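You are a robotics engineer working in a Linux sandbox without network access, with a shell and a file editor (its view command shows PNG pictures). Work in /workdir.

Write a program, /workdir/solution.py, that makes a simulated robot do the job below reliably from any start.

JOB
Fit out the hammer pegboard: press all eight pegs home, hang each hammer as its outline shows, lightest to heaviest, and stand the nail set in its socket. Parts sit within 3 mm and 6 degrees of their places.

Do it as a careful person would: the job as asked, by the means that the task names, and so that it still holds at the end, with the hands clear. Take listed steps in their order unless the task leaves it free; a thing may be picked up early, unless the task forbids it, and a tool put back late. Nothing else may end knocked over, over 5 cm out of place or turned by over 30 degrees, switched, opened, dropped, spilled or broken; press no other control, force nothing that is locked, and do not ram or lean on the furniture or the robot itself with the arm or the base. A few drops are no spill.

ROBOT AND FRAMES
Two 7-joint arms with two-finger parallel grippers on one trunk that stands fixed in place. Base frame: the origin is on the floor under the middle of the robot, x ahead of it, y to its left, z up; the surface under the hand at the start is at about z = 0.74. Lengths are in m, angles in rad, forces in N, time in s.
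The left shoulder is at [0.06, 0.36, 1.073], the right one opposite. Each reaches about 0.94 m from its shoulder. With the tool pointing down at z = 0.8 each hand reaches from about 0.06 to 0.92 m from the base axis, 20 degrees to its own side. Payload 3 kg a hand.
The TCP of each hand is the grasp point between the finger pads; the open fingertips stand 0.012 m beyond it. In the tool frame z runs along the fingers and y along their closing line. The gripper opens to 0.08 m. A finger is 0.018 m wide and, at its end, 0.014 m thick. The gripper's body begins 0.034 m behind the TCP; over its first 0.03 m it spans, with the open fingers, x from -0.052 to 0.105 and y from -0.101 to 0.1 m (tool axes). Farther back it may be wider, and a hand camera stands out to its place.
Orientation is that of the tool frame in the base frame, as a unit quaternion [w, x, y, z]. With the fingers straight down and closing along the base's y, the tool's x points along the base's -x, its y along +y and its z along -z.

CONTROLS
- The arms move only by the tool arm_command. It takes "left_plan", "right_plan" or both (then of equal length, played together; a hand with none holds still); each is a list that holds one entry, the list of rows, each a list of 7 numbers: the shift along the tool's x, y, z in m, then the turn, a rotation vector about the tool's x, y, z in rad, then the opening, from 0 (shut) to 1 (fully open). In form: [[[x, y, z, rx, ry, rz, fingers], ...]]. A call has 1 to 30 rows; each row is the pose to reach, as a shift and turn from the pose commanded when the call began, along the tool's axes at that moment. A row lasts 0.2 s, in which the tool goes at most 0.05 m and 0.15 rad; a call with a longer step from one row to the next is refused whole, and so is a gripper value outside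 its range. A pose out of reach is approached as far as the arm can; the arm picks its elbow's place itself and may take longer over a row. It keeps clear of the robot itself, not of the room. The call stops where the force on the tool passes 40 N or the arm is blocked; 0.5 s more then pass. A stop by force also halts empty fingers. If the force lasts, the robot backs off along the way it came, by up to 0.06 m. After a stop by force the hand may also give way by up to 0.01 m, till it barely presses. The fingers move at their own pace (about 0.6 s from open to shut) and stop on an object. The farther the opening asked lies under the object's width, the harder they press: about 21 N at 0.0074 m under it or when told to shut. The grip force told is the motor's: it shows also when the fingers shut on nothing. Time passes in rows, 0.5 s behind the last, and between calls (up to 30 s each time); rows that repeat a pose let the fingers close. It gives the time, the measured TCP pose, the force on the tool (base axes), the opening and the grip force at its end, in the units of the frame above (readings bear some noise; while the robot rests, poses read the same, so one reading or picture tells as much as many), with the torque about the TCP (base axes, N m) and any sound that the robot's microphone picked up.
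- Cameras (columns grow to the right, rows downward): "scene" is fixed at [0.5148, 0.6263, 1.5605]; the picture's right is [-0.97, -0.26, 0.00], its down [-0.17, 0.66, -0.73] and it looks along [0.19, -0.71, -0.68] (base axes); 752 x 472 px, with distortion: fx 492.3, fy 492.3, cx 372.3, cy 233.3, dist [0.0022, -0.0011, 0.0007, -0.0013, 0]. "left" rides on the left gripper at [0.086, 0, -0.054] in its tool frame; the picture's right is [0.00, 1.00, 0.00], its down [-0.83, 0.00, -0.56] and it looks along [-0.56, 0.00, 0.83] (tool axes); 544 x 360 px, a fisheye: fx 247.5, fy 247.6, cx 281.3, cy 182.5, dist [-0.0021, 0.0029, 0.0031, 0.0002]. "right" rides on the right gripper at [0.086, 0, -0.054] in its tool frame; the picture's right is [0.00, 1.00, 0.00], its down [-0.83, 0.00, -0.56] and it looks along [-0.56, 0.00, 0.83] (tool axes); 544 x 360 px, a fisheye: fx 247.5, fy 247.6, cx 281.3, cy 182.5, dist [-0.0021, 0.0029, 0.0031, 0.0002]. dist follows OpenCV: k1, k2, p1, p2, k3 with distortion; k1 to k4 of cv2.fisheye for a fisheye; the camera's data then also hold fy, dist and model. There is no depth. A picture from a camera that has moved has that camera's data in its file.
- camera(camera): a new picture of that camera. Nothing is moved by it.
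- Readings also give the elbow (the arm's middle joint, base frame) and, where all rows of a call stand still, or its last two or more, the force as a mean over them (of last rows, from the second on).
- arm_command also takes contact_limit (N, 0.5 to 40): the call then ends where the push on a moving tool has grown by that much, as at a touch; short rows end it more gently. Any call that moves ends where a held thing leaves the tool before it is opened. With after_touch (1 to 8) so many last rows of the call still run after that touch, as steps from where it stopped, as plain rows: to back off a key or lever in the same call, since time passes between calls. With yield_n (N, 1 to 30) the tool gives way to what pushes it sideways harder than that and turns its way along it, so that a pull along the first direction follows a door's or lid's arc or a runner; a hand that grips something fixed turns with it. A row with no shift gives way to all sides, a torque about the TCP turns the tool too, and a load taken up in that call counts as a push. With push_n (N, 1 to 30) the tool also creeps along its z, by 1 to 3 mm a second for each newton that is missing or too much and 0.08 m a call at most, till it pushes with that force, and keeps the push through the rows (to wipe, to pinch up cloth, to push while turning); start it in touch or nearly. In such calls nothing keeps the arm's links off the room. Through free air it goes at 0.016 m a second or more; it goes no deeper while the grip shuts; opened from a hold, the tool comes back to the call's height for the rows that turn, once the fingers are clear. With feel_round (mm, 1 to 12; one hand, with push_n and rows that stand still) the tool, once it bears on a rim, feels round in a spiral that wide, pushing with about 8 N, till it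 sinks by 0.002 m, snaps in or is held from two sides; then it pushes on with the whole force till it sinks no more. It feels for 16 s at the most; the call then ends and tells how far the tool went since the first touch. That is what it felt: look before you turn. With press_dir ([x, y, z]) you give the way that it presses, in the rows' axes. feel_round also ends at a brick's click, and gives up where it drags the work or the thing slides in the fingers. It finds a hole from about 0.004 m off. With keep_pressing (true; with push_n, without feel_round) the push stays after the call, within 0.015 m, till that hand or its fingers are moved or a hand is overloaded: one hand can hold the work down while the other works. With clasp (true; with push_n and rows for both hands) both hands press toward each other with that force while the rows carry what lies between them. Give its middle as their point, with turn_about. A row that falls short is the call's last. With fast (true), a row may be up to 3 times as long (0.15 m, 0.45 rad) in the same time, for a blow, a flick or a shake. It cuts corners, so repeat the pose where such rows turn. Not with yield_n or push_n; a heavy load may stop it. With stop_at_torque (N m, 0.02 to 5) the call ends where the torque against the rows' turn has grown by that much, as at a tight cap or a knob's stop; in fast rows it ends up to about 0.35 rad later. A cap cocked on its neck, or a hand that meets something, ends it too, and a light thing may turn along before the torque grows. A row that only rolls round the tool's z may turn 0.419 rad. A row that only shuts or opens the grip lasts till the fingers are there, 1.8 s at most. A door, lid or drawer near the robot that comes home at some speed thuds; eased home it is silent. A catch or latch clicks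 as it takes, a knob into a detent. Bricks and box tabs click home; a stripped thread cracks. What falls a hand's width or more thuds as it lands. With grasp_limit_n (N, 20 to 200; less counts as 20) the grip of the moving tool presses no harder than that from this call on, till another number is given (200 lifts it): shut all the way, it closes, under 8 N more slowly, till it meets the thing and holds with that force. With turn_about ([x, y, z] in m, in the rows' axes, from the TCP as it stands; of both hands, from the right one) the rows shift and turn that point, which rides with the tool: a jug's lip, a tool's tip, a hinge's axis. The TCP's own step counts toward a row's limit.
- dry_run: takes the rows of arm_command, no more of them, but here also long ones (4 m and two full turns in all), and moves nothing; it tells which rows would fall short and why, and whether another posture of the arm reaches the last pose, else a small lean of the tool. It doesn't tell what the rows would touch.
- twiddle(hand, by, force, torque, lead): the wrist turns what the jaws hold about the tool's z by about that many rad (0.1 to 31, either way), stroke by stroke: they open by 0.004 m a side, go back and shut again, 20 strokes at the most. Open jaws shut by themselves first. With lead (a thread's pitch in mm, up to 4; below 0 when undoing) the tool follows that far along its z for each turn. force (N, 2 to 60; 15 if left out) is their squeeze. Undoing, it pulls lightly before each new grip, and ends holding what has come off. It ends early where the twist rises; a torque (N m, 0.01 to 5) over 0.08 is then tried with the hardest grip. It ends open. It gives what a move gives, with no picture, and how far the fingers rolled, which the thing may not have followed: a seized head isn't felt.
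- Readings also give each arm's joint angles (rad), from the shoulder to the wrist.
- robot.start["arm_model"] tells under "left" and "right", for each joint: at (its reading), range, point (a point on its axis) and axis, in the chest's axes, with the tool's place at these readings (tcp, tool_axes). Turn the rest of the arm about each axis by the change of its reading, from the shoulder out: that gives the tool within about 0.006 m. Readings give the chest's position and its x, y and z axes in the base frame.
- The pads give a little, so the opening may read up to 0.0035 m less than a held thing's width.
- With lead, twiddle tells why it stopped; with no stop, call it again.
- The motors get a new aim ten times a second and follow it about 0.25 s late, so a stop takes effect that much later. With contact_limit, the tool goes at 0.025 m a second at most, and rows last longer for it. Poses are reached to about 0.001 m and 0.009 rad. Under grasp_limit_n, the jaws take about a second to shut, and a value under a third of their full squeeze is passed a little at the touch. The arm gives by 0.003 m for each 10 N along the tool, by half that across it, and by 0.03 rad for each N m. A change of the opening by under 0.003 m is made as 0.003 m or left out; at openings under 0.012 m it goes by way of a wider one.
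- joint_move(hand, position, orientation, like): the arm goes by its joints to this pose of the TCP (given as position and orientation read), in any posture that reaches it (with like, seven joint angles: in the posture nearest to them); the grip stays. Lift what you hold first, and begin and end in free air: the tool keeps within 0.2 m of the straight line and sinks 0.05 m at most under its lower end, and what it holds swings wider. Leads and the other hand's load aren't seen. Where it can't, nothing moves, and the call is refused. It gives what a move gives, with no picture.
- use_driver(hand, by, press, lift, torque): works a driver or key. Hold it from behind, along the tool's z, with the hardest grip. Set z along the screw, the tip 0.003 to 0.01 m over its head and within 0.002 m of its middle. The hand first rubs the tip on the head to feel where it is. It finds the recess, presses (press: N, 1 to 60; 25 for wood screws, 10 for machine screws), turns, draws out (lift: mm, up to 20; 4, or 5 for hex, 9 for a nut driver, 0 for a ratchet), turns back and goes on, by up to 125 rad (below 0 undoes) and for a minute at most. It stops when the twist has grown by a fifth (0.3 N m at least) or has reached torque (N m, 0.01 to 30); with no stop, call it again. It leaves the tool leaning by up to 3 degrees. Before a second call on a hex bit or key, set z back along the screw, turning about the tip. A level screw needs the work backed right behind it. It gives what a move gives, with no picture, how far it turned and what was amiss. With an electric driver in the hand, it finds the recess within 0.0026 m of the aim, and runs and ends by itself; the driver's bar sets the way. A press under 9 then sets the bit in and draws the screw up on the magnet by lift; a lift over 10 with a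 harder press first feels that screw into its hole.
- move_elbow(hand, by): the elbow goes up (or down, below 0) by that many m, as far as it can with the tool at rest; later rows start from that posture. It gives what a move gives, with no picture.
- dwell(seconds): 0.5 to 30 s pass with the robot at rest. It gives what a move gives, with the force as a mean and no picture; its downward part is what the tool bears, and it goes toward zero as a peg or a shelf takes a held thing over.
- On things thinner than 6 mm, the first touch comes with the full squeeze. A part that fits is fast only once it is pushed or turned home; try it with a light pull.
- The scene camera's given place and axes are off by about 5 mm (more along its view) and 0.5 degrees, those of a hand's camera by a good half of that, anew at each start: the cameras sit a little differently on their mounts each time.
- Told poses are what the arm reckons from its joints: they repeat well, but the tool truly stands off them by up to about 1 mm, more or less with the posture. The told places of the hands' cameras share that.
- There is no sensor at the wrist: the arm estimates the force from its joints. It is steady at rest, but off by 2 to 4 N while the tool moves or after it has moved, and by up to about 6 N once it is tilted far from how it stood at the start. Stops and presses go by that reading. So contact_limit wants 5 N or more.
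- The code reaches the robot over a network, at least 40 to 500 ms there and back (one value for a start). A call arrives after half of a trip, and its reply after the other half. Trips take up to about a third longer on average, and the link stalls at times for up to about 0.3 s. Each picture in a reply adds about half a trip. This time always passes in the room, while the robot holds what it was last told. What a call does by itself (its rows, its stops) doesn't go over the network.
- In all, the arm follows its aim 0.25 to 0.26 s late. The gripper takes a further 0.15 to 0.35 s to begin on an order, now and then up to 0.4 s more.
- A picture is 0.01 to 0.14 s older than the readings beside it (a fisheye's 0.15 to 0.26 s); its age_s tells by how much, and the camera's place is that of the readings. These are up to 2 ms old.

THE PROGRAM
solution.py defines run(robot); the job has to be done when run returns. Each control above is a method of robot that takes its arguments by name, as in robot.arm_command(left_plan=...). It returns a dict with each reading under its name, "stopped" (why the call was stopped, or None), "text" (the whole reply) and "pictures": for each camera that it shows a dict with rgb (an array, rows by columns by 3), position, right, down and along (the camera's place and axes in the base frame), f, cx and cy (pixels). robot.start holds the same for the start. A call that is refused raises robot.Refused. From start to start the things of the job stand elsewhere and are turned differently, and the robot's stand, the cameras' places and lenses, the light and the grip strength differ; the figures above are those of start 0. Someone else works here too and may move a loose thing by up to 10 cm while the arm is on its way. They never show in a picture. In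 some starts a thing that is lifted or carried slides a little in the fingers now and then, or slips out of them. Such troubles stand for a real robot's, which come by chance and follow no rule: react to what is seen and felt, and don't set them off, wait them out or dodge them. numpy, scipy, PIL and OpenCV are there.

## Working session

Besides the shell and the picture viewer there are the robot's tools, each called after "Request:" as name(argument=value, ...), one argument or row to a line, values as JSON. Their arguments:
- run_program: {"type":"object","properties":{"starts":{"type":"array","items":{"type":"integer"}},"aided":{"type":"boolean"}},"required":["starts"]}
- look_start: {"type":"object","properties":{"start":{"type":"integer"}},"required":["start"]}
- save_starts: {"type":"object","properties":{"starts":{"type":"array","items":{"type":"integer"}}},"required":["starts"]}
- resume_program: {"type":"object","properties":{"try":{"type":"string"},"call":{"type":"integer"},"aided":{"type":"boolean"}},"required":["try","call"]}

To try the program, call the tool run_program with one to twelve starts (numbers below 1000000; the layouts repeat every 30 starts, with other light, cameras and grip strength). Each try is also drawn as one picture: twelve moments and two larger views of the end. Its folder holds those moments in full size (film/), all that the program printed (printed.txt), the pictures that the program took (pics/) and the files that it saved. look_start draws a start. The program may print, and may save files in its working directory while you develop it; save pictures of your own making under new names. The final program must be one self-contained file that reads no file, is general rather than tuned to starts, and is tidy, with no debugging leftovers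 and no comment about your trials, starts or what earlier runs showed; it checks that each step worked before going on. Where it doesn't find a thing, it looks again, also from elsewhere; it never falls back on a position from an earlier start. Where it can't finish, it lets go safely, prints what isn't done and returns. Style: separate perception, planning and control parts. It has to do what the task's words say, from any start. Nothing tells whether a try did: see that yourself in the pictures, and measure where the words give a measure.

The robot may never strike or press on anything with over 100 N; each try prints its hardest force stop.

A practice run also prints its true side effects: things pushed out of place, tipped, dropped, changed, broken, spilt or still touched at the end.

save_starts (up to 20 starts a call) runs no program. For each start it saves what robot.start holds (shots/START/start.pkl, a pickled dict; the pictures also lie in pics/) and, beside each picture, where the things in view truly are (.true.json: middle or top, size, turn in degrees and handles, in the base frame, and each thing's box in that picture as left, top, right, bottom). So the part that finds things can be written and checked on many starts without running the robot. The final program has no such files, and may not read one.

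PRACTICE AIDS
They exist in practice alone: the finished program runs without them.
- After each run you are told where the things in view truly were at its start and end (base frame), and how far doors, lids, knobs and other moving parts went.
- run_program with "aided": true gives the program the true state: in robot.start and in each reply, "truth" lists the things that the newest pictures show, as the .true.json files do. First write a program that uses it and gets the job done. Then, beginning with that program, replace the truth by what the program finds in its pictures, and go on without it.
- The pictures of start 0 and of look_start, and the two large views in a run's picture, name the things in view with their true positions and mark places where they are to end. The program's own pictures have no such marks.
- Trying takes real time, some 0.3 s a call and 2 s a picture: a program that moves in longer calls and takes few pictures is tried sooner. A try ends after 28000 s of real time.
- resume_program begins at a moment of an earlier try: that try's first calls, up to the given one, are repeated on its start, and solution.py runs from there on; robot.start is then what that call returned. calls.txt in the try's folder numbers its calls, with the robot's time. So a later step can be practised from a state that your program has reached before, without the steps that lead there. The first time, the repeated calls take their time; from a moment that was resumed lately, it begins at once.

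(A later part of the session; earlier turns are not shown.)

```bash
cd /workdir && cat src/g_job.py
```

```text
# ======================================================================================
# The job
# ======================================================================================

class Job:
    TRIES = 10
    OUTLOOKS = [(-0.1, 0.14, 0.3), (-0.1, -0.14, 0.3), (-0.2, 0.25, 0.22), (-0.2, -0.36, 0.22), (-0.15, 0, 0.2),
                (-0.08, 0.25, 0.2), (-0.08, -0.3, 0.2), (-0.27, 0.08, 0.18), (-0.27, -0.15, 0.18), (-0.15, -0.5, 0.3)]

    def __init__(self, robot):
        self.arms = [Arm(robot, side) for side in ("left", "right")]
        self.rests = {arm: rest_posture(arm.kinematics, arm.posture) for arm in self.arms}
        self.pegs = [Part(PEG) for _ in PEG_HOMES]
        self.hammers, self.nail_set = [Part(kind) for kind in HAMMERS], Part(NAIL_SET)
        self.tools = self.hammers + [self.nail_set]
        self.scene = Scene(None, self.pegs + self.tools)
        self.outlooks = cycle(self.OUTLOOKS)
        self.carrier = None    # the arm that has a part in a grasp for its home
        self.setbacks = 0      # in the present step

    def run(self):
        if not self.attempt("finding the board", self.find_board):
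            print("Not done: the board was not found, so nothing was moved.")
            return
        self.attempt("finding the parts", self.find_parts)
        for _ in range(2):
            for title, action, target in self.open_steps():
                self.attempt(title, action, target)
            self.attempt("last look", self.inspect)
            if not self.open_steps():
                break
        for arm in self.arms:
            self.attempt("clearing the hands", self.retire, arm)
        undone = [title for title, _, _ in self.open_steps()]
        print(f"Not done: {', '.join(undone)}." if undone else "Done: the pegs, the hammers and the nail set are home.")

    def open_steps(self):
        """What is still to do, in its order. The row of pegs ends at the side that the arms reach best."""
        holes = list(enumerate(PEG_HOMES, 1))[::-1 if self.scene.board[1, 3] > 0 else 1]
        steps = [(f"peg {number} from the left", self.press_peg, home) for number, home in holes
                 if not any(peg.done and peg.home is home for peg in self.pegs)]
        steps += [(part.kind.name, self.hang, part) for part in self.hammers if not part.done]
        return steps + [(NAIL_SET.name, self.stand, self.nail_set)] * (not self.nail_set.done)

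    def attempt(self, title, action, *arguments):
        """Tries a step till it works, backing out after each setback; tells whether it did."""
        for self.setbacks in range(self.TRIES):
            try:
                for arm in self.arms:
                    arm.leave()
                action(*arguments)
                return True
            except Setback as setback:
                print(f"{title}: {setback}")
        return False

    # ---- Looking

    def find_board(self):
        views = [arm.look() for arm in self.arms]
        self.scene.board = search_board(views)
        fit = fit_board(views, self.scene, 0.012, 10)
        if fit.support < SEEN:
            for arm in self.arms:
                arm.leave(shift(-0.02, 0, 0.015) @ arm.aim @ turn(y=-0.05))
            raise Setback("it doesn't show from here")
        self.set_board(fit.pose)
        self.update(views, self.tools)

    def find_parts(self):
        views = [view for outlook in self.OUTLOOKS[:2] for view in self.look_at(*outlook)]
        fit = fit_board(views, self.scene, 0.005, 8)
        if fit.support >= SEEN:
            self.set_board(fit.pose)
        self.update(views, self.tools)

    def set_board(self, pose):
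        """Stands the board level on the table, and takes the pegs to be in their rack till a near look says not."""
        x, y, _ = placed(pose, OUTLINES_MIDDLE)
        self.scene.board = shift(x, y, TABLE_HEIGHT) @ turn(z=np.arctan2(pose[1, 0], pose[0, 0]))
        for peg, place in zip(self.pegs, RACK_PLACES):
            peg.pose = self.scene.board @ place

    def look_at(self, x, y, span, z=0.04):
        """A list with a hand's view of a point of the board's frame, empty if no hand gets there."""
        target = placed(self.scene.board, (x, y, z))
        for arm in self.arms[::1 if y > 0 else -1]:
            passage = self.planner(arm).best(looking_passages(target, self.scene.board, span))
            if passage:
                self.travel(arm, passage)
                return [arm.look()]
        return []

    def update(self, views, wanted):
        """Renews the poses of the wanted parts and of the loose tools near by: about where they were, else anywhere.

        A wanted part that should show and doesn't is lost; another stays an obstacle till it is seen elsewhere.
        """
        doubtful = {}
        for part in dict.fromkeys([*wanted, *self.loose(self.tools)]) if views else ():
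            if part.pose is None:
                doubtful[part] = UNSEEN
            elif part in wanted or any(view.range_to(part.shape, part.pose) < NEAR for view in views):
                fit = fit_resting(views, self.scene, part, part.pose)
                if fit.visible < (0.2 if part in wanted else 0.5):
                    continue
                if fit.support > SURE:
                    part.pose = fit.pose
                else:
                    doubtful[part] = fit
        for part, there in doubtful.items():
            elsewhere = search_resting(views, self.scene, part)
            if elsewhere.support >= max(SEEN, there.support + (0.1 if part in wanted else 0.25)):
                part.pose = elsewhere.pose
            elif part in wanted:
                part.pose = there.pose if there.support >= SEEN else None

    def loose(self, parts):
        return [part for part in parts if part.home is None and all(arm.part is not part for arm in self.arms)]

    def look_around(self, wanted):
        """Looks over the bench from one place after another till none of these parts is lost."""
        for count in range(len(self.OUTLOOKS)):
            lost = [part for part in wanted if part.pose is None]
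            if lost and (count < 2 or lost == wanted):
                self.update(self.look_at(*next(self.outlooks)), lost)

    def look_closely(self, part):
        x, y, _ = placed(inv(self.scene.board) @ part.pose, (0, 0, -part.kind.length / 2))
        self.update(self.look_at(min(x, -0.08), y, 0.2), [part])

    def renew_grasp(self, arm):
        """Looks how the held part sits in the hand; gives the view with that part masked, or None if it can't tell."""
        view, part = arm.look(), arm.part
        fit = fit_held(view, arm.pose, part.kind, arm.grasp)
        if fit.support < SEEN:
            return None
        arm.grasp = inv(fit.pose) @ arm.pose
        view.fingers |= view.cover(part.shape, fit.pose, 4)
        return view

    def board_in(self, view):
        """The board as a hand's camera has it, which cancels what that camera is off by."""
        fit = fit_board([view], self.scene, 0.003, 8)
        if fit.support < SEEN:
            raise Setback("the board doesn't show as it should")
        return fit.pose

    def judge(self, view, part, board, leeway):
        """Notes how a part that was put at home sits there, or that it is gone if a second look agrees."""
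        fit = fit_placed(view, self.scene, part, board @ part.home)
        if fit.visible < 0.15:
            return
        needed, (x, y, z) = SURE if part.kind is PEG else 0.8 * SEEN, part.home[:3, 3]
        for view in self.look_at(x, y, 0.2, z) if fit.support < needed else ():
            board = self.board_in(view)
            fit = fit_placed(view, self.scene, part, board @ part.home)
        if fit.support < needed:
            part.lose()
            return
        part.pose = self.scene.board @ inv(board) @ fit.pose
        part.done = misplacement(part.kind, board @ part.home, fit.pose) < leeway

    def inspect(self):
        """Looks whether all that was put at home is still there."""
        self.put_down()
        for side in (1, -1):
            for view, part in product(self.look_at(-0.03, 0.13 * side, 0.27, 0.24), self.tools):
                if part.home is not None and part.home[1, 3] * side > 0:
                    self.judge(view, part, self.board_in(view), 2)

    # ---- Getting about

    def other(self, arm):
        return self.arms[arm is self.arms[0]]

    def planner(self, arm, other_parked=True):
        room, other = Room(self.scene), self.other(arm)
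        room.add_arm(other.kinematics, self.rests[other] if other_parked else other.posture)
        return Planner(arm.kinematics, arm.posture, room, np.clip(self.setbacks - 2, 0, 3))

    def planners(self):
        return {arm: self.planner(arm) for arm in self.arms}

    def go(self, arm, posture):
        stops = self.planner(arm, other_parked=False).route(posture, arm.points())
        if stops is None:
            raise Setback(f"no clear way for the {arm.side} arm")
        if distance(arm.pose, arm.kinematics.pose(stops[0])) > 0.01:
            arm.leave(arm.kinematics.pose(stops[0]))
        for stop in stops[1:]:
            arm.swing(stop)

    def park(self, arm):
        if norm(arm.posture - self.rests[arm]) > 0.3:
            self.go(arm, self.rests[arm])

    def travel(self, arm, passage):
        """Takes an arm to the start of a passage, with the other one out of its way."""
        self.park(self.other(arm))
        self.go(arm, passage.posture)
        if distance(arm.pose, passage.poses[0]) > 0.005:
            arm.leave(passage.poses[0])

    def retire(self, arm):
        self.put_down()
        self.park(arm)

    # ---- Handling

    def approach(self, arm, passage):
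        """Looks at a passage's part and follows it till the fingers are there; gives the poses that are left."""
        part, expected = passage.part, passage.part.pose
        arm.open(passage.opening)
        self.travel(arm, passage)
        if part.home is None:
            self.update([arm.look()], [part])
        if part.pose is None:
            raise Setback("it is not where it was")
        hover, grip, *onward = poses = [part.pose @ inv(expected) @ pose for pose in passage.poses]
        change, sunk = step_between(arm.aim, hover), (passage.poses[1] - grip)[2, 3]
        if (norm(change[:3]) > 0.015 or norm(change[3:]) > 0.1 or sunk > TIP_GAP
                or self.planner(arm).gap(replace(passage, poses=poses)) < MM):
            raise Setback("things lie otherwise than they did")
        if arm.feel(line(hover, grip, 2)[0], 0.012, touch=15) > 3 * MM or arm.feel(grip) > 3 * MM:
            raise Setback("the fingers met something on their way")
        return onward

    def grip(self, arm, passage):
        """Follows a passage till the fingers hold its part; gives the poses that are left."""
        part, onward = passage.part, self.approach(arm, passage)
        arm.shut()
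        part.lose()
        if not arm.holds(part.kind, passage.grasp):
            arm.open(passage.opening)
            raise Setback("the fingers didn't close on it")
        arm.part, arm.first_grasp, arm.grasp = part, passage.grasp, passage.grasp
        return onward

    def pick(self, arm, passage):
        arm.leave(*self.grip(arm, passage))

    def slide(self, arm, passage):
        """Moves a part along the top that it lies on, between the fingers or before them, and looks where it ends."""
        arm.feel((self.grip if passage.grips else self.approach)(arm, passage)[-1], 0.004)
        passage.part.pose = arm.pose @ inv(passage.grasp)
        arm.open(passage.opening)
        arm.leave(backed(arm.aim))
        self.look_closely(passage.part)

    def lay(self, arm, places):
        """Lays the held part down at one of these poses, which come with their costs.

        If it has pivoted too far for the hand to lay it level, the top that it is set on turns it back.
        """
        part, board = arm.part, self.scene.board
        self.renew_grasp(arm)
        grasps = (arm.grasp, 0), (arm.first_grasp, 2)
        passage = self.planner(arm).best([laying_passage(part, pose, grasp, board, cost + extra)
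                                          for pose, cost in places for grasp, extra in grasps])
        if passage is None:
            raise Setback("no place to lay it down")
        self.travel(arm, passage)
        _, near, down, away = passage.poses
        if arm.feel(near, 0.012, touch=15) > 3 * MM:
            raise Setback("it met something on its way down")
        if arm.feel(down, 0.002) > 8 * MM and is_upright(passage.goal):
            arm.press(-board[:3, 2], 10, feel_round=4)
            arm.ease_off()
        part.pose = board @ passage.goal
        if not is_upright(part.pose):
            part.pose = laid_down(board, part.kind, part.pose)
        arm.open(passage.opening)
        arm.leave(away)

    def put_down(self):
        for arm in self.arms:
            if arm.part:
                kind = arm.part.kind
                self.lay(arm, standing_places(kind, self.scene) + lying_places(kind, self.scene.board))

    def rearrange(self, part):
        """Puts a part where it can be fetched from, or at least where it can be picked; tells whether it could."""
        planners, board = self.planners(), self.scene.board
        slides = sliding_passages(part, board, Room(self.scene))
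        if relay := plan_relay(planners, part, self.scene):
            arm, pick, places = relay
            self.pick(arm, pick)
            self.lay(arm, places)
        elif slide := best_choice(planners, slides):
            self.slide(*slide)
        elif pick := best_choice(planners, freeing_passages(part, board)):
            self.pick(*pick)
            self.put_down()
        elif slide := best_choice(planners, [replace(slide, carried=None) for slide in slides if slide.grips]):
            self.slide(*slide)
        else:
            return False
        return True

    def make_fetchable(self, part):
        """Rearranges a part, or else a tool that lies against it, once a near look has borne out that it must be."""
        if self.rearrange(part):
            return
        against = [tool for tool in self.loose(self.scene.standing([part, *self.pegs])) if tool.touches(part)]
        if self.setbacks < 2 or not any(self.rearrange(tool) for tool in against):
            self.look_closely(part)
            raise Setback("no grasp takes it home")

    def take(self, parts, home):
        """Picks one of these like parts in a grasp that takes it home."""
        self.carrier = None
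        self.put_down()
        for _ in range(3):
            self.look_around(parts)
            found = [part for part in parts if part.pose is not None]
            if not found:
                raise Setback("it is nowhere to be seen")
            lying = [part for part in found if not is_upright(part.pose)]
            for group in [[part for part in found if part not in lying]] + [[part] for part in lying]:
                plan = group and plan_fetch(self.planners(), group, home, self.scene.board)
                if plan:
                    self.carrier = plan[0]
                    self.pick(*plan)
                    return
            if lying:
                self.make_fetchable(lying[0])
        raise Setback("no grasp takes it home")

    def bring(self, parts, home):
        """Brings one of these parts before its home; gives the arm, the passage there and the board as seen now."""
        if not (self.carrier and self.carrier.part in parts):
            self.take(parts, home)
        arm = self.carrier
        passage = self.planner(arm).best(homing_passages(arm.part, home, arm.grasp, self.scene.board))
        if passage is None:
            self.put_down()
            raise Setback("no way home in that grasp")
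        self.travel(arm, passage)
        if arm.feel(passage.poses[1], 0.012, touch=15) > 3 * MM:
            raise Setback("it met something on its way to the board")
        view = self.renew_grasp(arm)
        if view is None:
            self.put_down()
            raise Setback("it didn't show in the hand as it should")
        board = self.board_in(view)
        if self.planner(arm).gap(homing_passage(arm.part, passage.goal, arm.grasp, self.scene.board)) < 0:
            raise Setback("it has slid in the fingers")
        return arm, homing_passage(arm.part, passage.goal, arm.grasp, board), board

    def release(self, arm, passage, home, board=None):
        """Lets go of a part at its home, draws back and looks how it sits, less strictly each time it is put there."""
        part = arm.part
        part.home, part.pose, part.placings = home, self.scene.board @ home, part.placings + 1
        arm.open(passage.opening)
        arm.leave(shift(*(passage.poses[-1] - passage.poses[-2])[:3, 3]) @ arm.aim)
        view = arm.look()
        leeway = 0.8 + 0.1 * part.placings if part.kind in HAMMERS else 1.5
        self.judge(view, part, self.board_in(view) if board is None else board, leeway)
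        if not part.done:
            raise Setback("it isn't at its place" if part.home is None else "it doesn't sit right")

    # ---- The steps

    def press_peg(self, home):
        begun = [peg for peg in self.pegs if peg.home is home]
        if begun:
            self.push_home(begun[0])
            return
        arm, passage, board = self.bring([peg for peg in self.pegs if peg.home is None], home)
        peg, inward = arm.part, board[:3, 0]

        def depth():
            return placed(inv(board) @ arm.pose @ inv(arm.grasp), (0, 0, -PEG.length))[0]

        arm.glide(moved(passage.poses[1], board, x=LOOK_GAP - 4 * MM))
        arm.feel(passage.poses[2], 0.002)
        for options in ({}, {"feel_round": 4}):
            if depth() < 4 * MM:
                arm.press(inward, 12, **options)
        if depth() < 4 * MM:
            raise Setback("it didn't find its hole")
        snapped = arm.snap_in(inward)
        if not snapped:
            self.renew_grasp(arm)
            if depth() < 7 * MM:
                raise Setback("it didn't go into its hole")
        self.release(arm, passage, home)
        if not snapped:
            peg.done = False
            raise Setback("it didn't snap in")

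    def push_home(self, peg):
        push = best_choice(self.planners(), pushing_passages(peg, self.scene.board))
        if push is None:
            raise Setback("no way to push it")
        arm, passage = push
        arm.shut()
        self.travel(arm, passage)
        arm.glide(passage.poses[1])
        arm.feel(passage.poses[2], 0.0015)
        peg.placings += 1
        snapped = arm.snap_in(self.scene.board[:3, 0])
        arm.leave()
        arm.open(0.05)
        view = arm.look()
        self.judge(view, peg, self.board_in(view), 1.5 if snapped else 0.3 + 0.15 * peg.placings)
        if not peg.done:
            raise Setback("it still isn't home")

    def hang(self, part):
        pegs = [peg for peg in self.pegs if peg.done and abs(peg.home[1, 3] - part.kind.home[1, 3]) < 0.035]
        if len(pegs) < 2:
            return
        arm, passage, board = self.bring([part], part.kind.home)
        _, before, inside, over, home, _ = passage.poses
        arm.glide(before)
        if arm.feel(inside, 0.005) > 4 * MM:
            raise Setback("it met a peg on its way in")
        arm.feel(over, 0.003, touch=7)
        arm.feel(home, 0.001, touch=5)
        self.release(arm, passage, part.kind.home, board)

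    def stand(self, part):
        if part.home is not None:
            self.inspect()
            return
        arm, passage, board = self.bring([part], part.kind.home)
        _, _, over, home, _ = passage.poses
        arm.glide(over)
        if arm.feel(moved(home, board, z=-3 * MM), 0.003) > 12 * MM:
            raise Setback("it didn't go into its socket")
        self.release(arm, passage, part.kind.home, board)


def run(robot):
    Job(robot).run()
```

```bash
cd /workdir && cat src/e_passages.py
```

```text
END_ON = -np.pi / 2
HOVER = 0.07
SAFE_FROM_EDGE = FURNITURE["table"][..., 0].min() + 0.12
BENCH_MIDDLE = (-0.2, -0.27), (-0.17, 0.27)
SCRAPING = 20    # the cost of sliding a part along something that it touches
TIP_GAP = 2.5 * MM
FINGER_PLAY, LEAST_PLAY = 16 * MM, 9 * MM
PEG_GRIP_DEPTH = 28 * MM
PEG_ROLLS = np.radians([90, -90, 60, -60, 120, -120, 0, 180])
PEG_TILTS = (0, 0.12, -0.12, 0.24, -0.24)
LOOK_GAP = 0.012    # between a peg's tip and the board for the last look
HANDLE_OUT = shift(z=-0.02) @ turn(y=0.02) @ shift(z=0.02)    # keeps the handle off the board till it is let go
HANGING_DEPTHS = {"yellow": 60, "green": 72, "black": 74, "white": 72}
# How far from its centre of mass each part can be gripped without tipping in the fingers.
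LEVERS = {"yellow": 75, "green": 38, "black": 25, "white": 19, "walnut": 12, "red": 30}


def grasp_at(depth, lean, offset=0.0, camera_over_top=False):
    """The tool in a part's frame: so far from the top, its fingers leaning from square-on toward the top."""
    return shift(-offset, 0, -depth) @ turn(y=np.pi / 2 - lean) @ turn(z=np.pi * camera_over_top)


def low_grasp(part, board, depth, lean, camera_over_top=False):
    """A grasp of a part with the fingertips just over the top that it lies on, or short of the board."""
    spot = placed(inv(board) @ part.pose, (0, 0, -depth))
    room = min(spot[2] - top_under(spot), max(part.kind.rest_height, 13 * MM * (part.kind is NAIL_SET)))
    tips = (12 * np.cos(lean) + 9 * abs(np.sin(lean))) * MM + TIP_GAP
    return grasp_at(depth, lean, np.clip(tips - room, 0, 0.8 * tips), camera_over_top)


def homing_grasps(part, board):
    """The grasps in which a part can go home, each with a cost."""
    if part.kind in HAMMERS:    # under the pegs, with the palm tipped away from them and the camera over the head
        depth = HANGING_DEPTHS[part.kind.badge] * MM
        return [(low_grasp(part, board, depth, lean, True), 0) for lean in (0.47, 0.36)]
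    if part.kind is NAIL_SET:    # with the fingertips on the cap, which leaves the palm room before the pegs
        return [(low_grasp(part, board, depth * MM, lean), 0.5 * abs(lean) + cost)
                for depth, cost in ((11, 0), (8, 0.3)) for lean in (0, 0.15, -0.15, -0.3)]
    return [(grasp_at(PEG_GRIP_DEPTH, END_ON + tilt), 2 * abs(tilt)) for tilt in PEG_TILTS]


def carrying_grasps(part, board):
    """The grasps in which a lying part hangs about level, each with a cost."""
    depth = {PEG: PEG_GRIP_DEPTH, NAIL_SET: 0.02}.get(part.kind, part.kind.balance)
    extras = (0, 0.005, -0.009, -0.016, 0.025, 0.045) if part.kind is NAIL_SET else (0, 0.005)
    ways = [(0.15, True, 0), (0.5, True, 0), (0, False, 0.3)]
    if part.kind not in HAMMERS:
        ways += [(-0.35, True, 2), (-0.7, False, 2), (0, True, 2), (0.4, False, 2.5)]
    grasps = [(low_grasp(part, board, depth + extra, lean, over), cost + 60 * abs(extra))
              for extra in extras for lean, over, cost in ways]
    if part.kind is PEG:    # end to end, which needs no room beside it
        grasps += [(shift(*low_grasp(part, board, PEG.length / 2, lean)[:3, 3]) @ LYING @ turn(z=side) @ turn(y=lean),
                    3 + abs(lean)) for lean in np.linspace(-0.8, 0.8, 7) for side in (np.pi / 2, -np.pi / 2)]
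    return grasps


def opening_for(kind, grasp):
    return min(kind.span(grasp) + FINGER_PLAY * (1 if kind is PEG else 1.5), FULL_OPENING)


def moved(pose, board, x=0.0, y=0.0, z=0.0):
    """A pose shifted along the board's axes."""
    return shift(*board[:3, :3] @ [x, y, z]) @ pose


def backed(tool, by=HOVER):
    return tool @ shift(z=-by)


def picking_passages(part, pose, grasp, board, cost=0.0):
    """To a part that has this pose, and away with it: off its pegs, straight up, or out from under what is over it."""
    tool, opening = pose @ grasp, opening_for(part.kind, grasp)
    if part.home is not None:
        rise, aside = way_over_knobs(part, grasp)
        off = moved(board @ part.home @ grasp, board, 0, aside, rise)
        poses = [moved(tool, board, x=-0.085), tool, moved(tool, board, z=4 * MM), off, moved(off, board, x=-0.11)]
        return [Passage(poses, opening, part, grasp, slice(3, None), cost)]
    if is_upright(pose):
        return [Passage([backed(tool, 0.08), tool, moved(tool, board, z=0.085)], opening, part, grasp, None, cost)
                for tool in pose @ SPINS @ grasp]
    lifts = (((0, 10), (0, 20), (0, 80)), ((-8, 6), (-10, 20), (-10, 80)), ((-8, 6), (-50, 15), (-50, 80)),
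             ((0, 20 if part.kind in HAMMERS else 42), (0, 50), (0, 80)))
    openings = (opening, 0), (min(part.kind.span(grasp) + LEAST_PLAY, opening), 1.5)
    return [Passage([backed(tool), tool] + [moved(tool, board, x * MM, 0, z * MM) for x, z in lift],
                    opening, part, grasp, slice(2, None), cost + extra + 0.1 * index)
            for opening, extra in openings for index, lift in enumerate(lifts)]


def freeing_passages(part, board):
    """To a part that is hemmed in or propped up, with little play for the fingers, and up past what it touches."""
    kind, passages = part.kind, []
    for share, lean, over in product((0, 0.35, 0.7, 1), (0.15, 0.5), (True, False)):
        depth = kind.balance + share * LEVERS[kind.badge] * MM
        for cost, grasp in enumerate([low_grasp(part, board, depth, lean, over), grasp_at(depth, lean, 7 * MM, over)]):
            tool = part.pose @ grasp
            poses = [backed(tool), tool, moved(tool, board, -0.005, 0, 0.045), moved(tool, board, -0.02, 0, 0.09)]
            passages.append(Passage(poses, kind.width + LEAST_PLAY, part, grasp, slice(2, None), cost + share))
    return passages


def pinching_holds(part, board):
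    """Yields tool poses that have a lying part between the fingers, each with an opening and a cost."""
    kind = part.kind
    spots = list(product((0.45, 0.57, 0.7, 0.85 if kind in HAMMERS else 0.77), (0, 0.4, 0.8)))
    if kind not in HAMMERS:
        spots += product((0.1, 0.3), (0, -0.4, -0.8))
    for (share, lean), over in product(spots, (False, True)):
        grasp = low_grasp(part, board, share * kind.length, lean, over)
        yield part.pose @ grasp, opening_for(kind, grasp), share + abs(lean)


def pinning_holds(part, board):
    """Yields the same with the fingertips on top of the part: both of them, or one where the palm has no room."""
    kind, local = part.kind, inv(board) @ part.pose
    leans = [(0, 0), (0.3, 0), (0.55, 0), (0, np.pi), (0.4, np.pi), (0.8, np.pi), (0.92, np.pi)]
    hands = [(0, 0), (FULL_OPENING, 47 * MM), (FULL_OPENING, -47 * MM)]
    for depth in np.array([0.1, 0.4, 0.7]) * kind.length:
        height = placed(local, kind.skin[abs(kind.skin[:, 2] + depth) < 9 * MM])[:, 2].max() + 2 * MM
        spot = board @ shift(*placed(local, (0, 0, -depth))[:2], height)
        for heading, (opening, finger), (lean, roll) in product(np.linspace(-np.pi / 2, np.pi / 2, 7), hands, leans):
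            tip = shift(-9 * MM * (lean > 0), finger, -12 * MM)
            tool = spot @ turn(z=heading) @ turn(y=np.pi - lean) @ tip @ turn(z=roll)
            yield tool, opening, 1 + lean + 10 * abs(finger) + 10 * abs(depth - kind.balance) + 0.2 * abs(heading)


def useful_strokes(part, board, room):
    """Shifts along the top that take a part toward the bench's middle or to where the hand has room, with costs."""
    kind, along = part.kind, np.arctan2(*part.pose[1::-1, 2])
    hands = np.array([placed(grasp, hand_points(opening_for(kind, grasp)))
                      for grasp, _ in carrying_grasps(part, board)[:3]])
    strokes = []
    for aside, length in product(np.arange(-3, 5) * np.pi / 4, (0.03, 0.05, 0.08)):
        stroke = length * turn(z=along + aside)[:3, 0]
        end = shift(*stroke) @ part.pose
        spots = placed(inv(board) @ [part.pose, end], [(0, 0, -kind.balance)])[:, 0, :2]
        before, after = norm(spots - np.clip(spots, *BENCH_MIDDLE))
        cramped = room.gaps(placed(end, hands), without=part).max() < 4 * MM
        if spots[1, 0] > min(spots[0, 0] - 5 * MM, SAFE_FROM_EDGE) and (after < before or not cramped):
            scrapes = room.gap_along([shift(*0.3 * stroke) @ part.pose, end], kind.skin, part) < Planner.LEAST_GAP
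            strokes.append((stroke, 30 * (after - before) + 5 * cramped + 8 * length + SCRAPING * scrapes))
    return strokes


def sliding_passages(part, board, room):
    """To a lying part, and on with it along the top. A peg would roll from under a finger if it went sideways."""
    strokes, passages = useful_strokes(part, board, room), []
    for grips, holds in ((True, pinching_holds(part, board)), (False, pinning_holds(part, board))):
        for tool, opening, cost in holds:
            hand, grasp = hand_points(opening), inv(part.pose) @ tool
            if room.gaps(placed(np.array([tool, backed(tool)]), hand), without=part).min() < Planner.LEAST_GAP:
                continue
            for stroke, extra in strokes:
                lengthwise = abs(stroke @ part.pose[:3, 2]) > 0.8 * norm(stroke)
                if lengthwise or part.kind is NAIL_SET or grips == (part.kind is PEG):
                    poses = [backed(tool), tool, shift(*stroke) @ tool]
                    passages.append(Passage(poses, opening, part, grasp, None, cost + extra, grips=grips))
    return sorted(passages, key=lambda passage: passage.cost)


def laying_passage(part, pose, grasp, board, cost=0.0):
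    """Down with a part to this pose, and away without it."""
    tool = pose @ grasp
    return Passage([moved(tool, board, z=0.06), moved(tool, board, z=0.022), tool, backed(tool)],
                   opening_for(part.kind, grasp), part, grasp, slice(2), cost, inv(board) @ pose)


def pressing_passage(part, home, grasp, board, cost=0.0):
    """Straight into a hole, on till the palm bears on the knob, and straight back."""
    tenon, palm_gap = PEG.length - PEG_STANDS_OUT, PALM_DEPTH + grasp[2, 3]
    outs = (tenon + 0.07, tenon + LOOK_GAP, -max(palm_gap, 0), 0.07)
    return Passage([board @ home @ shift(z=out) @ grasp for out in outs],
                   opening_for(PEG, grasp), part, grasp, slice(2), cost, home)


def pushing_passages(part, board):
    """With shut fingers against the knob of a peg that is in its hole."""
    knob, tips = board @ part.home, shift(z=-12 * MM)
    return [Passage([knob @ shift(z=out) @ turn(z=roll) @ grasp_at(0, END_ON + tilt) @ tips
                     for out in (0.07, 0.016, 0, 0.07)], 0.0, part, cost=4 * abs(tilt))
            for roll in PEG_ROLLS for tilt in PEG_TILTS]


def hanging_passage(part, home, grasp, board, cost=0.0):
    """In over the knobs of the pegs, down onto their shanks, and away."""
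    rise, aside = way_over_knobs(part, grasp)
    offsets = ((-0.11, aside, rise), (-0.08, aside, rise), (0, aside, rise), (0, 0, 3 * MM), (0, 0, 0), (-0.085, 0, 0))
    return Passage([board @ shift(*offset) @ home @ HANDLE_OUT @ grasp for offset in offsets],
                   opening_for(part.kind, grasp), part, grasp, slice(3), cost, home)


def standing_passage(part, home, grasp, board, cost=0.0):
    """Over the socket, down into it, and away."""
    tool = board @ home @ grasp
    over = moved(tool, board, z=SOCKET_TOP + 6 * MM + NAIL_SET.length - home[2, 3])
    poses = [moved(over, board, x=-0.075), moved(over, board, x=-0.03), over, tool, moved(tool, board, x=-0.07)]
    return Passage(poses, opening_for(NAIL_SET, grasp), part, grasp, slice(3), cost, home)


def way_over_knobs(part, grasp):
    """The rise and sideways shift with which a held hammer and its hand pass the pegs with the widest gap."""
    points = placed(part.kind.home, np.vstack([part.kind.skin, placed(grasp, hand_points(part.kind.width))]))
    points = points[points[:, 0] > -PEG_STANDS_OUT - 0.01]
    knobs = HOLES[np.argsort(abs(HOLES[:, 1] - part.kind.home[1, 3]))[:2], 1:]
    ways = np.mgrid[-3:3.1:0.5, 5:25].reshape(2, -1).T * MM
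    gaps = norm(points[:, None, None, 1:] + ways[:, None] - knobs).min((0, 2))
    aside, rise = ways[np.argmax(gaps - 0.03 * np.abs(ways).sum(1))]
    return rise, aside


def homing_passage(part, goal, grasp, board, cost=0.0):
    passage = {PEG: pressing_passage, NAIL_SET: standing_passage}.get(part.kind, hanging_passage)
    return passage(part, goal, grasp, board, cost)


def homing_passages(part, home, grasp, board, cost=0.0):
    """The passages that take a part, held in this grasp, to its home; a peg may go in at any roll."""
    return [homing_passage(part, home @ turn(z=roll), grasp, board, cost)
            for roll in (PEG_ROLLS if part.kind is PEG else [0])]


def rest_posture(kinematics, posture):
    """A posture that keeps an arm out of the other one's way."""
    rest = shift(0.35, 0.5 * np.sign(kinematics.points[0, 1]), 1.2) @ turn(y=np.pi)
    return kinematics.solve(rest[None], posture[None], 30, ease=0.6)[0][0]


def lying_places(kind, board):
    """Poses in which a part can be laid down, each with a cost: on the rack first, a tool's top toward the board."""
    if kind is PEG:
        places = [(shift(-0.185) @ turn(z=angle) @ shift(PEG.length / 2), 3) for angle in (np.pi, 1.6, -1.6)]
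    else:
        places = [(shift(x), 0) for x in (-0.11, -0.1, -0.14)]
    places += [(shift(x, y), 0.3 + abs(y) + 5 * (kind is PEG))
               for x in (-0.08, -0.11) for y in (-0.115, 0.115, -0.15, 0.15, -0.2, 0.2, -0.26, 0.26)]
    drop = shift(z=max(9 * MM - kind.rest_height, 0))    # room for the fingertips under a thin part
    return [(drop @ laid_down(board, kind, board @ place @ LYING), cost) for place, cost in places]


def standing_places(kind, scene):
    """Poses in which a part can be stood in the rack, each with a cost."""
    return [(pose, 0) for place in scene.free_rack_places() for pose in place @ SPINS if kind is PEG]


def looking_passages(target, board, span):
    """Single poses from which a hand's camera looks at a point from so far."""
    passages = []
    for pitch in (-0.3, 0, 0.3):
        for yaw in (0, 0.5, -0.5):
            tool = moved(shift(*target), board) @ turn(z=yaw) @ turn(y=np.pi - pitch)
            along = tool[:3, :3] @ CAMERA_ALONG
            tool[:3, 3] -= span * along + tool[:3, :3] @ CAMERA_PLACE
            passages.append(Passage([tool], FULL_OPENING, cost=0.5 * (abs(pitch) + abs(yaw))))
    return passages


def best_homings(planners, part, home, board):
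    """Yields arms with the best passage home for each grasp, the best first."""
    passages = [passage for grasp, cost in homing_grasps(part, board)
                for passage in homing_passages(part, home, grasp, board, cost)]
    seen = set()
    for arm, passage in merge(*[zip(repeat(arm), planner.ranked(passages)) for arm, planner in planners.items()],
                              key=lambda choice: choice[1].cost):
        if (arm, id(passage.grasp)) not in seen:
            seen.add((arm, id(passage.grasp)))
            yield arm, passage


def plan_fetch(planners, parts, home, board):
    """An arm and its passage to pick one of these like parts in a grasp that takes it home, or None."""
    for arm, homing in best_homings(planners, parts[0], home, board):
        picks = [pick for part in parts for pick in picking_passages(part, part.pose, homing.grasp, board)]
        pick = planners[arm].best(picks, homing.posture)
        if pick:
            return arm, pick


def best_choice(planners, passages):
    """The arm and the passage that are best for it, or None."""
    choices = [(arm, planner.best(passages)) for arm, planner in planners.items()]
    return min([choice for choice in choices if choice[1]], key=lambda choice: choice[1].cost, default=None)


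def fetching_places(planners, part, scene):
    """Yields lists of places from which a part can be fetched home, the best first.

    A peg has to stand in the rack for that; it is laid down only to be gripped anew.
    """
    rests = lying_places(part.kind, scene.board)
    if part.kind is PEG:
        yield from (standing_places(PEG, scene), rests)
        return
    for arm, homing in best_homings(planners, part, part.kind.home, scene.board):
        picks = [picking_passages(part, pose, homing.grasp, scene.board, cost)[0] for pose, cost in rests]
        for pick in planners[arm].ranked(picks, homing.posture):
            yield [(pick.poses[1] @ inv(homing.grasp), 0)]


def plan_relay(planners, part, scene):
    """An arm, its passage to pick a part, and poses to put it down in from where it can be fetched; or None."""
    board = scene.board
    picks = [(arm, planner.best(picking_passages(part, part.pose, grasp, board, cost)))
             for arm, planner in planners.items() for grasp, cost in carrying_grasps(part, board)]
    picks = sorted([choice for choice in picks if choice[1]], key=lambda choice: choice[1].cost)
    for places in fetching_places(planners, part, scene) if picks else ():
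        for arm, pick in picks:
            if planners[arm].best([laying_passage(part, pose, pick.grasp, board) for pose, _ in places]):
                return arm, pick, places
```

```bash
cd /workdir && cat src/f_control.py src/d_planning.py
```

```text
# ======================================================================================
# Control
# ======================================================================================

class Arm:
    """One arm with its hand and its camera."""

    MOST_ROWS = 30
    TOOL_GIVE = 0.3 * MM    # for each N of a push, on top of what the joints give

    def __init__(self, robot, side):
        self.robot, self.side = robot, side
        self.kinematics = Kinematics(robot.start["arm_model"][side], robot.start["chest position"])
        self._note(robot.start)
        self.fingers = min(self.opening / FULL_OPENING, 1.0)
        self.aim, self.free_force = self.pose, self.force
        self.trail = []    # the poses through which the hand came to where it is
        self.part = self.first_grasp = self.grasp = None    # what it holds, how it took that, and how it has it now
        self.snaps = 0
        picture = robot.start["pictures"][side]
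        self.mount = calibrate_mount(picture, inv(self.pose) @ told_camera_pose(picture))

    def _note(self, reply):
        self.pose = shift(*reply[f"{self.side}_position"])
        self.pose[:3, :3] = Rotation.from_quat(np.roll(reply[f"{self.side}_orientation"], -1)).as_matrix()
        self.posture = np.array(reply[f"{self.side}_joint angles"])
        self.opening = reply[f"{self.side}_opening"]
        self.force = np.array(reply[f"{self.side}_wrist_force"])

    def _listen(self, reply):
        self.snaps += sum(text.startswith("heard") and "snap" in text for text in reply["text"].splitlines())

    def _call(self, control, **arguments):
        """Calls a control of the robot and keeps its readings; tells why it was stopped, if it was."""
        try:
            reply = control(**arguments)
        except self.robot.Refused as refusal:
            raise Setback(f"the {self.side} arm refused a move: {refusal}")
        self._note(reply)
        self._listen(reply)
        if self.part and not self.holds(self.part.kind, self.grasp):
            self.part, self.aim = None, self.pose
            raise Slip("it slipped out of the fingers")
        return reply["stopped"]

    def _play(self, steps, **options):
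        rows = [[float(value) for value in (*six, self.fingers)] for six in steps]
        return self._call(self.robot.arm_command, **{f"{self.side}_plan": [rows]}, **options)

    def _shares(self, whole, pace):
        count = min(int(max(norm(whole[:3]) / pace, norm(whole[3:]) / 0.07)) + 1, self.MOST_ROWS)
        return np.linspace(0, 1, count + 1)[1:, None]

    def _reach(self, goal, pace):
        for _ in range(3):
            whole = step_between(self.aim, goal)
            stopped = self._play(self._shares(whole, pace) * whole)
            arrived = not stopped and distance(self.pose, goal) < 2.5 * MM
            self.aim = goal if arrived else self.pose
            if arrived:
                return
            if stopped:
                break
        raise Setback(f"the {self.side} hand fell short of its aim ({stopped or 'out of reach'})")

    def glide(self, goal, pace=0.02):
        """Goes straight to a pose through free air."""
        self.trail.append(self.aim)
        self._reach(goal, pace)
        self.free_force = self.force

    def feel(self, goal, pace=0.003, touch=9.0):
        """Goes straight toward a pose, ever slower, till it touches something; tells how far it stayed short."""
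        self.trail.append(self.aim)
        whole = step_between(self.aim, goal)
        shares = 1 - (1 - self._shares(whole, pace / 1.6)) ** 1.6
        if self._play(shares * whole, contact_limit=touch):
            whole *= step_between(self.aim, self.pose)[:3] @ whole[:3] / (whole[:3] @ whole[:3])
        self.aim = self.aim @ step(whole)
        return distance(self.pose, goal)

    def press(self, direction, force, rows=5, aside=np.zeros(3), **options):
        """Bears on something along a direction, with a shift across it; both are given in the base frame."""
        way = [float(value) for value in direction @ self.pose[:3, :3]]
        across = (aside - direction * (aside @ direction)) @ self.pose[:3, :3]
        shares = np.minimum(np.arange(1, rows + 1) / max(4, norm(across) / (4 * MM)), 1)[:, None]
        self._play(shares * np.r_[across, 0, 0, 0], push_n=force, press_dir=way, **options)
        push = direction * (direction @ (self.free_force - self.force))
        self.aim = shift(*self.kinematics.give(self.posture, push) + self.TOOL_GIVE * push) @ self.pose

    def ease_off(self):
        """Takes back what the arm gave under a press, so that the hand doesn't spring when it lets go."""
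        whole = step_between(self.aim, self.pose)
        self.aim = self.pose
        self._play(self._shares(whole, 0.003) * whole)

    def snap_in(self, direction):
        """Presses till a snap is heard, and tells whether it was. It steers so as to leave no load across the push."""
        snaps = self.snaps
        for force, rows in ((28, 15), (30, 30)):
            if self.snaps == snaps:
                load = self.force - self.free_force
                aside = self.kinematics.give(self.posture, direction * force + load)
                self.press(direction, force, rows, aside)
        self.ease_off()
        return self.snaps > snaps

    def leave(self, *way):
        """Gets out of a tight place: through these poses, else the way it came."""
        self.trail = list(way[::-1]) or self.trail
        while self.trail:
            goal = self.trail.pop()
            try:
                self._reach(goal, 0.008)
            except Slip:
                self.trail.append(goal)
                raise

    def swing(self, posture):
        """Goes by the joints to a posture."""
        goal = self.kinematics.pose(posture)
        orientation = np.roll(Rotation.from_matrix(goal[:3, :3]).as_quat(), 1)
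        self.trail = []
        stopped = self._call(self.robot.joint_move, hand=self.side, position=goal[:3, 3].tolist(),
                             orientation=orientation.tolist(), like=posture.tolist())
        self.aim = self.pose if stopped else goal
        if stopped:
            raise Setback(f"the {self.side} arm was stopped on its way ({stopped})")

    def open(self, opening):
        self.part = None
        if abs(opening / FULL_OPENING - self.fingers) > 0.01:
            self.fingers = opening / FULL_OPENING
            self._play(np.zeros((3, 6)))

    def shut(self):
        self.fingers = 0.0
        self._play(np.zeros((5, 6)))

    def holds(self, kind, grasp):
        return 0.35 < self.opening / kind.span(grasp) < 1.4

    def look(self):
        self._call(self.robot.dwell, seconds=0.5)
        reply = self.robot.camera(camera=self.side)
        self._listen(reply)
        return hand_view(reply["pictures"][self.side], self.pose, self.mount, self.opening)

    def points(self):
        """The hand and its load, in the tool's frame."""
        load = [placed(inv(self.grasp), self.part.kind.skin)] if self.part else []
        return np.vstack([hand_points(self.opening)] + load)


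# ======================================================================================
# Planning
# ======================================================================================

class Kinematics:
    """An arm's geometry. Its methods work on many postures at once."""

    NEARLY_STRAIGHT = 0.55
    JOINT_GIVE = 3.4e-4    # rad for each N m
    BALL_RADII = np.array([75, 75, 80, 80, 80, 75, 60, 55, 55, 60, 58, 52, 52, 52, 52]) * MM

    def __init__(self, model, chest):
        self.zero = np.array(model["at"])
        self.low, self.high = np.array(model["range"]).T
        self.low[3] = self.NEARLY_STRAIGHT
        self.points = np.add(model["point"], chest)
        self.axes = model["axis"] / norm(model["axis"])[:, None]
        self.tool = shift(*np.add(model["tcp"], chest))
        self.tool[:3, :3] = Rotation.from_matrix(np.transpose(model["tool_axes"])).as_matrix()
        self.seeds = np.random.default_rng(0).uniform([-0.6, -0.3, -1, 1, -2.6, 0, -3.3],
                                                      [1.4, 1.2, 1, 2.4, 2.6, 1.4, 1.8], (36, 7))

    def forward(self, postures):
        """The tool's poses, and a point and the direction of each joint's axis."""
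        link = np.tile(np.eye(4), (len(postures), 1, 1))
        points, axes = [], []
        for point, axis, angles in zip(self.points, self.axes, (postures - self.zero).T[..., None, None]):
            points.append(link[:, :3] @ np.r_[point, 1])
            axes.append(link[:, :3, :3] @ axis)
            twist = np.zeros((4, 4))
            twist[:3, :3] = np.cross(np.eye(3), axis)
            twist[:3, 3] = np.cross(point, axis)
            link = link @ (np.eye(4) + np.sin(angles) * twist + (1 - np.cos(angles)) * (twist @ twist))
        return link @ self.tool, np.stack(points, 1), np.stack(axes, 1)

    def pose(self, posture):
        return self.forward(posture[None])[0][0]

    def balls(self, postures):
        """The middles of the balls that enclose the arm's links."""
        tools, points, axes = self.forward(postures)
        shoulder, elbow, wrist = points[:, 1], points[:, 3], points[:, 4]
        forearm, across = wrist - elbow, axes[:, 5]
        middles = [shoulder + share * (points[:, 2] - shoulder) for share in (0.4, 0.8)]
        middles += [elbow + side * axes[:, 3] for side in (-0.045, 0.045)]
        middles += [elbow + share * forearm + aside * across
                    for share, aside in ((0.25, 0), (0.45, 0.01), (0.62, 0.045), (0.8, 0.07), (1, 0.075), (1, 0))]
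        middles += [(wrist + placed(tools, [(0, 0, -0.207)])[:, 0]) / 2]
        behind_hand = placed(tools, np.outer([-0.12, -0.16, -0.2, -0.245], [0, 0, 1]))
        return np.concatenate([np.stack(middles, 1), behind_hand], 1)

    def give(self, posture, force):
        """How far the tool is moved by a force on it."""
        tools, points, axes = self.forward(posture[None])
        effect = np.cross(axes[0], tools[0, :3, 3] - points[0])
        return self.JOINT_GIVE * effect.T @ (effect @ force)

    def margin(self, postures):
        return np.minimum(postures - self.low, self.high - postures)

    def solve(self, goals, postures, steps, ease=0.0, turn_weight=0.3):
        """Postures near the given ones that put the tool at the goals, and which of them do.

        ease draws the joints away from their limits on the way.
        """
        for count in range(steps, -1, -1):
            tools, points, axes = self.forward(postures)
            spin = np.cross(tools[:, :3, :3], goals[:, :3, :3], axis=1).sum(2) / 2
            angle = np.arctan2(norm(spin), ((tools[:, :3, :3] * goals[:, :3, :3]).sum((1, 2)) - 1) / 2)
            error = np.c_[(goals - tools)[:, :3, 3], spin * (turn_weight * angle / (norm(spin) + 1e-12))[:, None]]
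            if count == 0:
                return postures, norm(error) < MM
            effect = np.concatenate([np.cross(axes, tools[:, None, :3, 3] - points), turn_weight * axes], 2)
            jacobian = effect.transpose(0, 2, 1)
            drift = ease * (count > 5) * (np.exp(4 * (self.low - postures)) - np.exp(4 * (postures - self.high)))
            missing = error[..., None] - jacobian @ drift[..., None]
            change = drift + (effect @ np.linalg.solve(jacobian @ effect + 1e-5 * np.eye(6), missing))[..., 0]
            change *= np.minimum(1, 0.4 / (np.abs(change).max(1, keepdims=True) + 1e-9))
            postures = np.clip(postures + change, self.low, self.high)


class Room:
    """What a moving arm has to keep clear of, as blocks whose edges along z may be rounded."""

    HORIZON = 0.04
    GIVE_OF_TOPS = 3 * MM    # fingertips and parts come close to the table and the rack on purpose

    def __init__(self, scene):
        self.blocks = []
        for name, rings in FURNITURE.items():
            self.add(scene.board @ shift(z=-self.GIVE_OF_TOPS * (name in TOPS)), rings)
        self.add(np.eye(4), ROBOT_STAND)
        for part in scene.standing():
            for paint, rings in part.shape.sections:
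                self.add(part.pose, rings, paint != "steel", part)

    def add(self, pose, rings, rounded=False, owner=None):
        low, high = rings.min((0, 1)), rings.max((0, 1))
        half, frame = (high - low) / 2, pose @ shift(*(low + high) / 2)
        extent = np.abs(frame[:3, :3]) @ half
        corner = rounded * half[:2].min()
        self.blocks.append((inv(frame), half, corner, frame[:3, 3] - extent, frame[:3, 3] + extent, owner))

    def add_arm(self, kinematics, posture):
        for middle, radius in zip(kinematics.balls(posture[None])[0], kinematics.BALL_RADII):
            self.add(shift(*middle), np.array([[[-radius] * 3, [radius] * 3]]), rounded=True)
        self.add(kinematics.pose(posture), hand_points(FULL_OPENING)[None])
        self.add(shift(*kinematics.points[0]), ARM_BASE, rounded=True)

    def gaps(self, points, radii=0.0, without=None):
        """The least gap of each row of points or balls, up to the horizon."""
        def outside(excess):
            return norm(np.maximum(excess, 0)) + np.minimum(excess.max(1), 0)

        flat = points.reshape(-1, 3)
        columns, reach = flat.T.copy(), self.HORIZON + np.max(radii)
        least, most = columns.min(1) - reach, columns.max(1) + reach
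        gaps = np.full(len(flat), reach)
        for to_block, half, corner, low, high, owner in self.blocks:
            if (low < most).all() and (high > least).all() and not (owner and owner is without):
                near = np.flatnonzero(((columns > low[:, None] - reach) & (columns < high[:, None] + reach)).all(0))
                excess = np.abs(placed(to_block, flat[near])) - half
                sideways = outside(excess[:, :2] + corner) - corner
                gaps[near] = np.minimum(gaps[near], outside(np.c_[sideways, excess[:, 2]]))
        return np.minimum((gaps.reshape(points.shape[:-1]) - radii).min(-1), self.HORIZON)

    def gap_along(self, poses, points, without=None):
        dense = poses[:1] + [pose for start, end in zip(poses, poses[1:])
                             for pose in line(start, end, 1 + int(distance(start, end) / 0.007))]
        return self.gaps(placed(np.array(dense), points), without=without).min()


@dataclass
class Passage:
    """Poses that the tool goes through in straight lines."""
    poses: list
    opening: float
    part: Part = None
    grasp: np.ndarray = None    # the tool in the part's frame
    carried: slice = None       # the poses between which the part has to stay clear as well
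    cost: float = 0.0
    goal: np.ndarray = None     # where it leaves the part, in the board's frame
    posture: np.ndarray = None  # to begin in
    grips: bool = True          # else the fingers stay as they are and push the part

    def sweeps(self):
        """Stretches of the way, each with the points of the tool's frame that have to stay clear along it."""
        if self.grasp is None:
            return [(self.poses, hand_points(self.opening))]
        empty, holding = (slice(2), slice(1, None)) if self.goal is None else (slice(-2, None), slice(-1))
        span = self.part.kind.span(self.grasp) if self.grips else self.opening
        sweeps = [(self.poses[empty], hand_points(self.opening)), (self.poses[holding], hand_points(span))]
        if self.carried:
            sweeps.append((self.poses[self.carried], placed(inv(self.grasp), self.part.kind.skin)))
        return sweeps


class Planner:
    """Chooses passages and routes for one arm in the room as it stands."""

    LEAST_MARGIN = 0.06
    LEAST_GAP = 1.5 * MM
    TRAVEL_GAP = 0.025
    STRIDE = 0.7
    DETOURS = [(0, 0, 0), (-0.04, 0, 0.04), (-0.1, 0, 0.06), (0, 0, 0.15), (-0.15, 0, 0.15), (-0.2, 0, 0.03),
               (-0.15, 0, 0.3), (-0.28, 0, 0.2)]

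    def __init__(self, kinematics, posture, room, whim=0.0):
        """whim is the most that chance adds to a cost, so that a retry may go about it another way."""
        self.kinematics, self.posture, self.room, self.whim = kinematics, posture, room, whim

    def ranked(self, passages, onward=None):
        """Yields the passages that the arm can take, the best first; onward is the posture that it needs next."""
        waiting = sorted(self._with_postures(passages, onward), key=lambda passage: passage.cost)
        checked = []
        while waiting or checked:
            if checked and (not waiting or checked[0].cost <= waiting[0].cost):
                yield checked.pop(0)
                continue
            passage = waiting.pop(0)
            gap = self.gap(passage)
            if gap > self.LEAST_GAP:
                passage.cost += 3 * np.exp(-gap / (2 * MM))
                checked = sorted(checked + [passage], key=lambda passage: passage.cost)

    def best(self, passages, onward=None):
        return next(self.ranked(passages, onward), None)

    def gap(self, passage):
        """The least gap that the hand and its load leave along a passage."""
        gap = np.inf
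        for poses, points in passage.sweeps():
            if gap > 0:
                gap = min(gap, self.room.gap_along(poses, points, passage.part))
        return gap

    def _with_postures(self, passages, onward):
        """Copies of the passages that are in reach, each with its best posture and the cost of that."""
        if not passages:
            return []
        arm = self.kinematics
        seeds = np.vstack([self.posture, self.posture if onward is None else onward, arm.seeds])
        goals = np.array([passage.poses for passage in passages])
        owner = np.arange(len(passages)).repeat(len(seeds))
        first, reached = arm.solve(goals[owner, 0], np.tile(seeds, (len(passages), 1)), 24, ease=0.6)
        last, cost = first, np.zeros(len(first))
        for index in range(goals.shape[1]):
            owner, first, last, cost = owner[reached], first[reached], last[reached], cost[reached]
            if not len(owner):
                return []
            before, (last, reached) = last, arm.solve(goals[owner, index], last, 5)
            margin, gap = arm.margin(last).min(1), self.room.gaps(arm.balls(last), arm.BALL_RADII)
            reached &= (margin > self.LEAST_MARGIN) & (gap > 0.01) & (np.abs(last - before).max(1) < 0.7)
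            cost = np.maximum(cost, 2 * np.exp(-margin / 0.15) + 2 * np.exp(-gap / 0.012))
        cost += 0.08 * norm(first - self.posture) + (0 if onward is None else 0.08 * norm(last - onward))
        cost += 2 * np.maximum(0, arm.points[1, 2] + 0.1 - arm.forward(first)[1][:, 3, 2])
        cost += self.whim * np.random.random(len(passages))[owner]
        best = {owner[k]: k for k in np.argsort(-cost) if reached[k]}
        return [replace(passages[index], posture=first[k], cost=passages[index].cost + cost[k])
                for index, k in best.items()]

    def route(self, goal, points):
        """Postures that lead to a goal posture with these points of the tool's frame kept clear, or None.

        The first of them is reached by a straight line, and so is the goal from the last.
        """
        start, end = self.roomy(self.posture, points), self.roomy(goal, points)
        stops = self._between(start, end, points)
        if stops is None:
            out = self._between(start, self.kinematics.zero, points)
            back = self._between(self.kinematics.zero, end, points)
            if out is not None and back is not None:
                stops = np.vstack([out, back[1:]])
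        return stops

    def roomy(self, posture, points):
        """A posture at the end of a short straight way that leaves the travel gap, or as much of it as can be had."""
        arm = self.kinematics
        tool = arm.pose(posture)
        ways = [(0, 0, 0)] + [length * np.array(way) for length in (0.025, 0.05, 0.08)
                              for way in ((-1, 0, 0), (0, 0, 1), (-0.7, 0, 0.7), -tool[:3, 2])]
        goals = np.array([shift(*way) @ tool for way in ways])
        postures, reached = arm.solve(goals, np.tile(posture, (len(ways), 1)), 6)
        reached &= self.room.gaps(arm.balls(postures), arm.BALL_RADII) > 0.01
        gaps = self.room.gaps(placed(goals, points))
        for index in np.argsort(0.03 * norm(ways) - np.minimum(gaps, self.TRAVEL_GAP)):
            if index == 0:
                return posture
            if reached[index] and self.room.gap_along([tool, goals[index]], points) > min(gaps[0], 0.005) - MM:
                return postures[index]

    def _between(self, start, end, points):
        """Stops on a blend of two postures that is bent to take the tool along a line or an arc."""
        arm = self.kinematics
        shares = np.linspace(0, 1, 25)[:, None]
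        blend = start + shares * (end - start)
        ends = arm.forward(blend[[0, -1]])[0][:, :3, 3]
        best, best_slack = None, -0.4 * self.TRAVEL_GAP
        for detour in self.DETOURS:
            aims = np.tile(np.eye(4), (len(shares), 1, 1))
            aims[:, :3, 3] = ends[0] + shares * (ends[1] - ends[0]) + np.sin(np.pi * shares) * detour
            curve = np.clip(arm.solve(aims, blend, 10, turn_weight=0)[0], arm.low + 0.05, arm.high - 0.05)
            gone = np.r_[0, np.cumsum(np.abs(np.diff(curve, axis=0)).max(1))]
            legs = max(int(gone[-1] / self.STRIDE) + 1, 3 if any(detour) else 1)
            stops = np.vstack([start, curve[np.searchsorted(gone, np.linspace(0, gone[-1], legs + 1)[1:-1])], end])
            slack = self._slack(stops, points)
            if slack > best_slack:
                best, best_slack = stops, slack
            if slack > -MM:
                break
        return best

    def _slack(self, stops, points):
        """By how much the way through these postures keeps the travel gap, which narrows toward tight ends."""
        arm = self.kinematics
        dense = np.vstack([np.linspace(a, b, 3 + int(np.abs(b - a).max() / 0.04)) for a, b in zip(stops, stops[1:])])
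        spots = placed(arm.forward(dense)[0], points)
        gaps = np.minimum(self.room.gaps(spots), self.room.gaps(arm.balls(dense), arm.BALL_RADII))
        wanted = [gaps[end] + 0.15 * norm(spots - spots[end]).max(1) for end in (0, -1)]
        wanted = np.minimum(np.minimum(*wanted), self.TRAVEL_GAP)
        return (gaps - wanted).min() if gaps.min() > min(gaps[0], gaps[-1], 0.01) - 2 * MM else -np.inf
```

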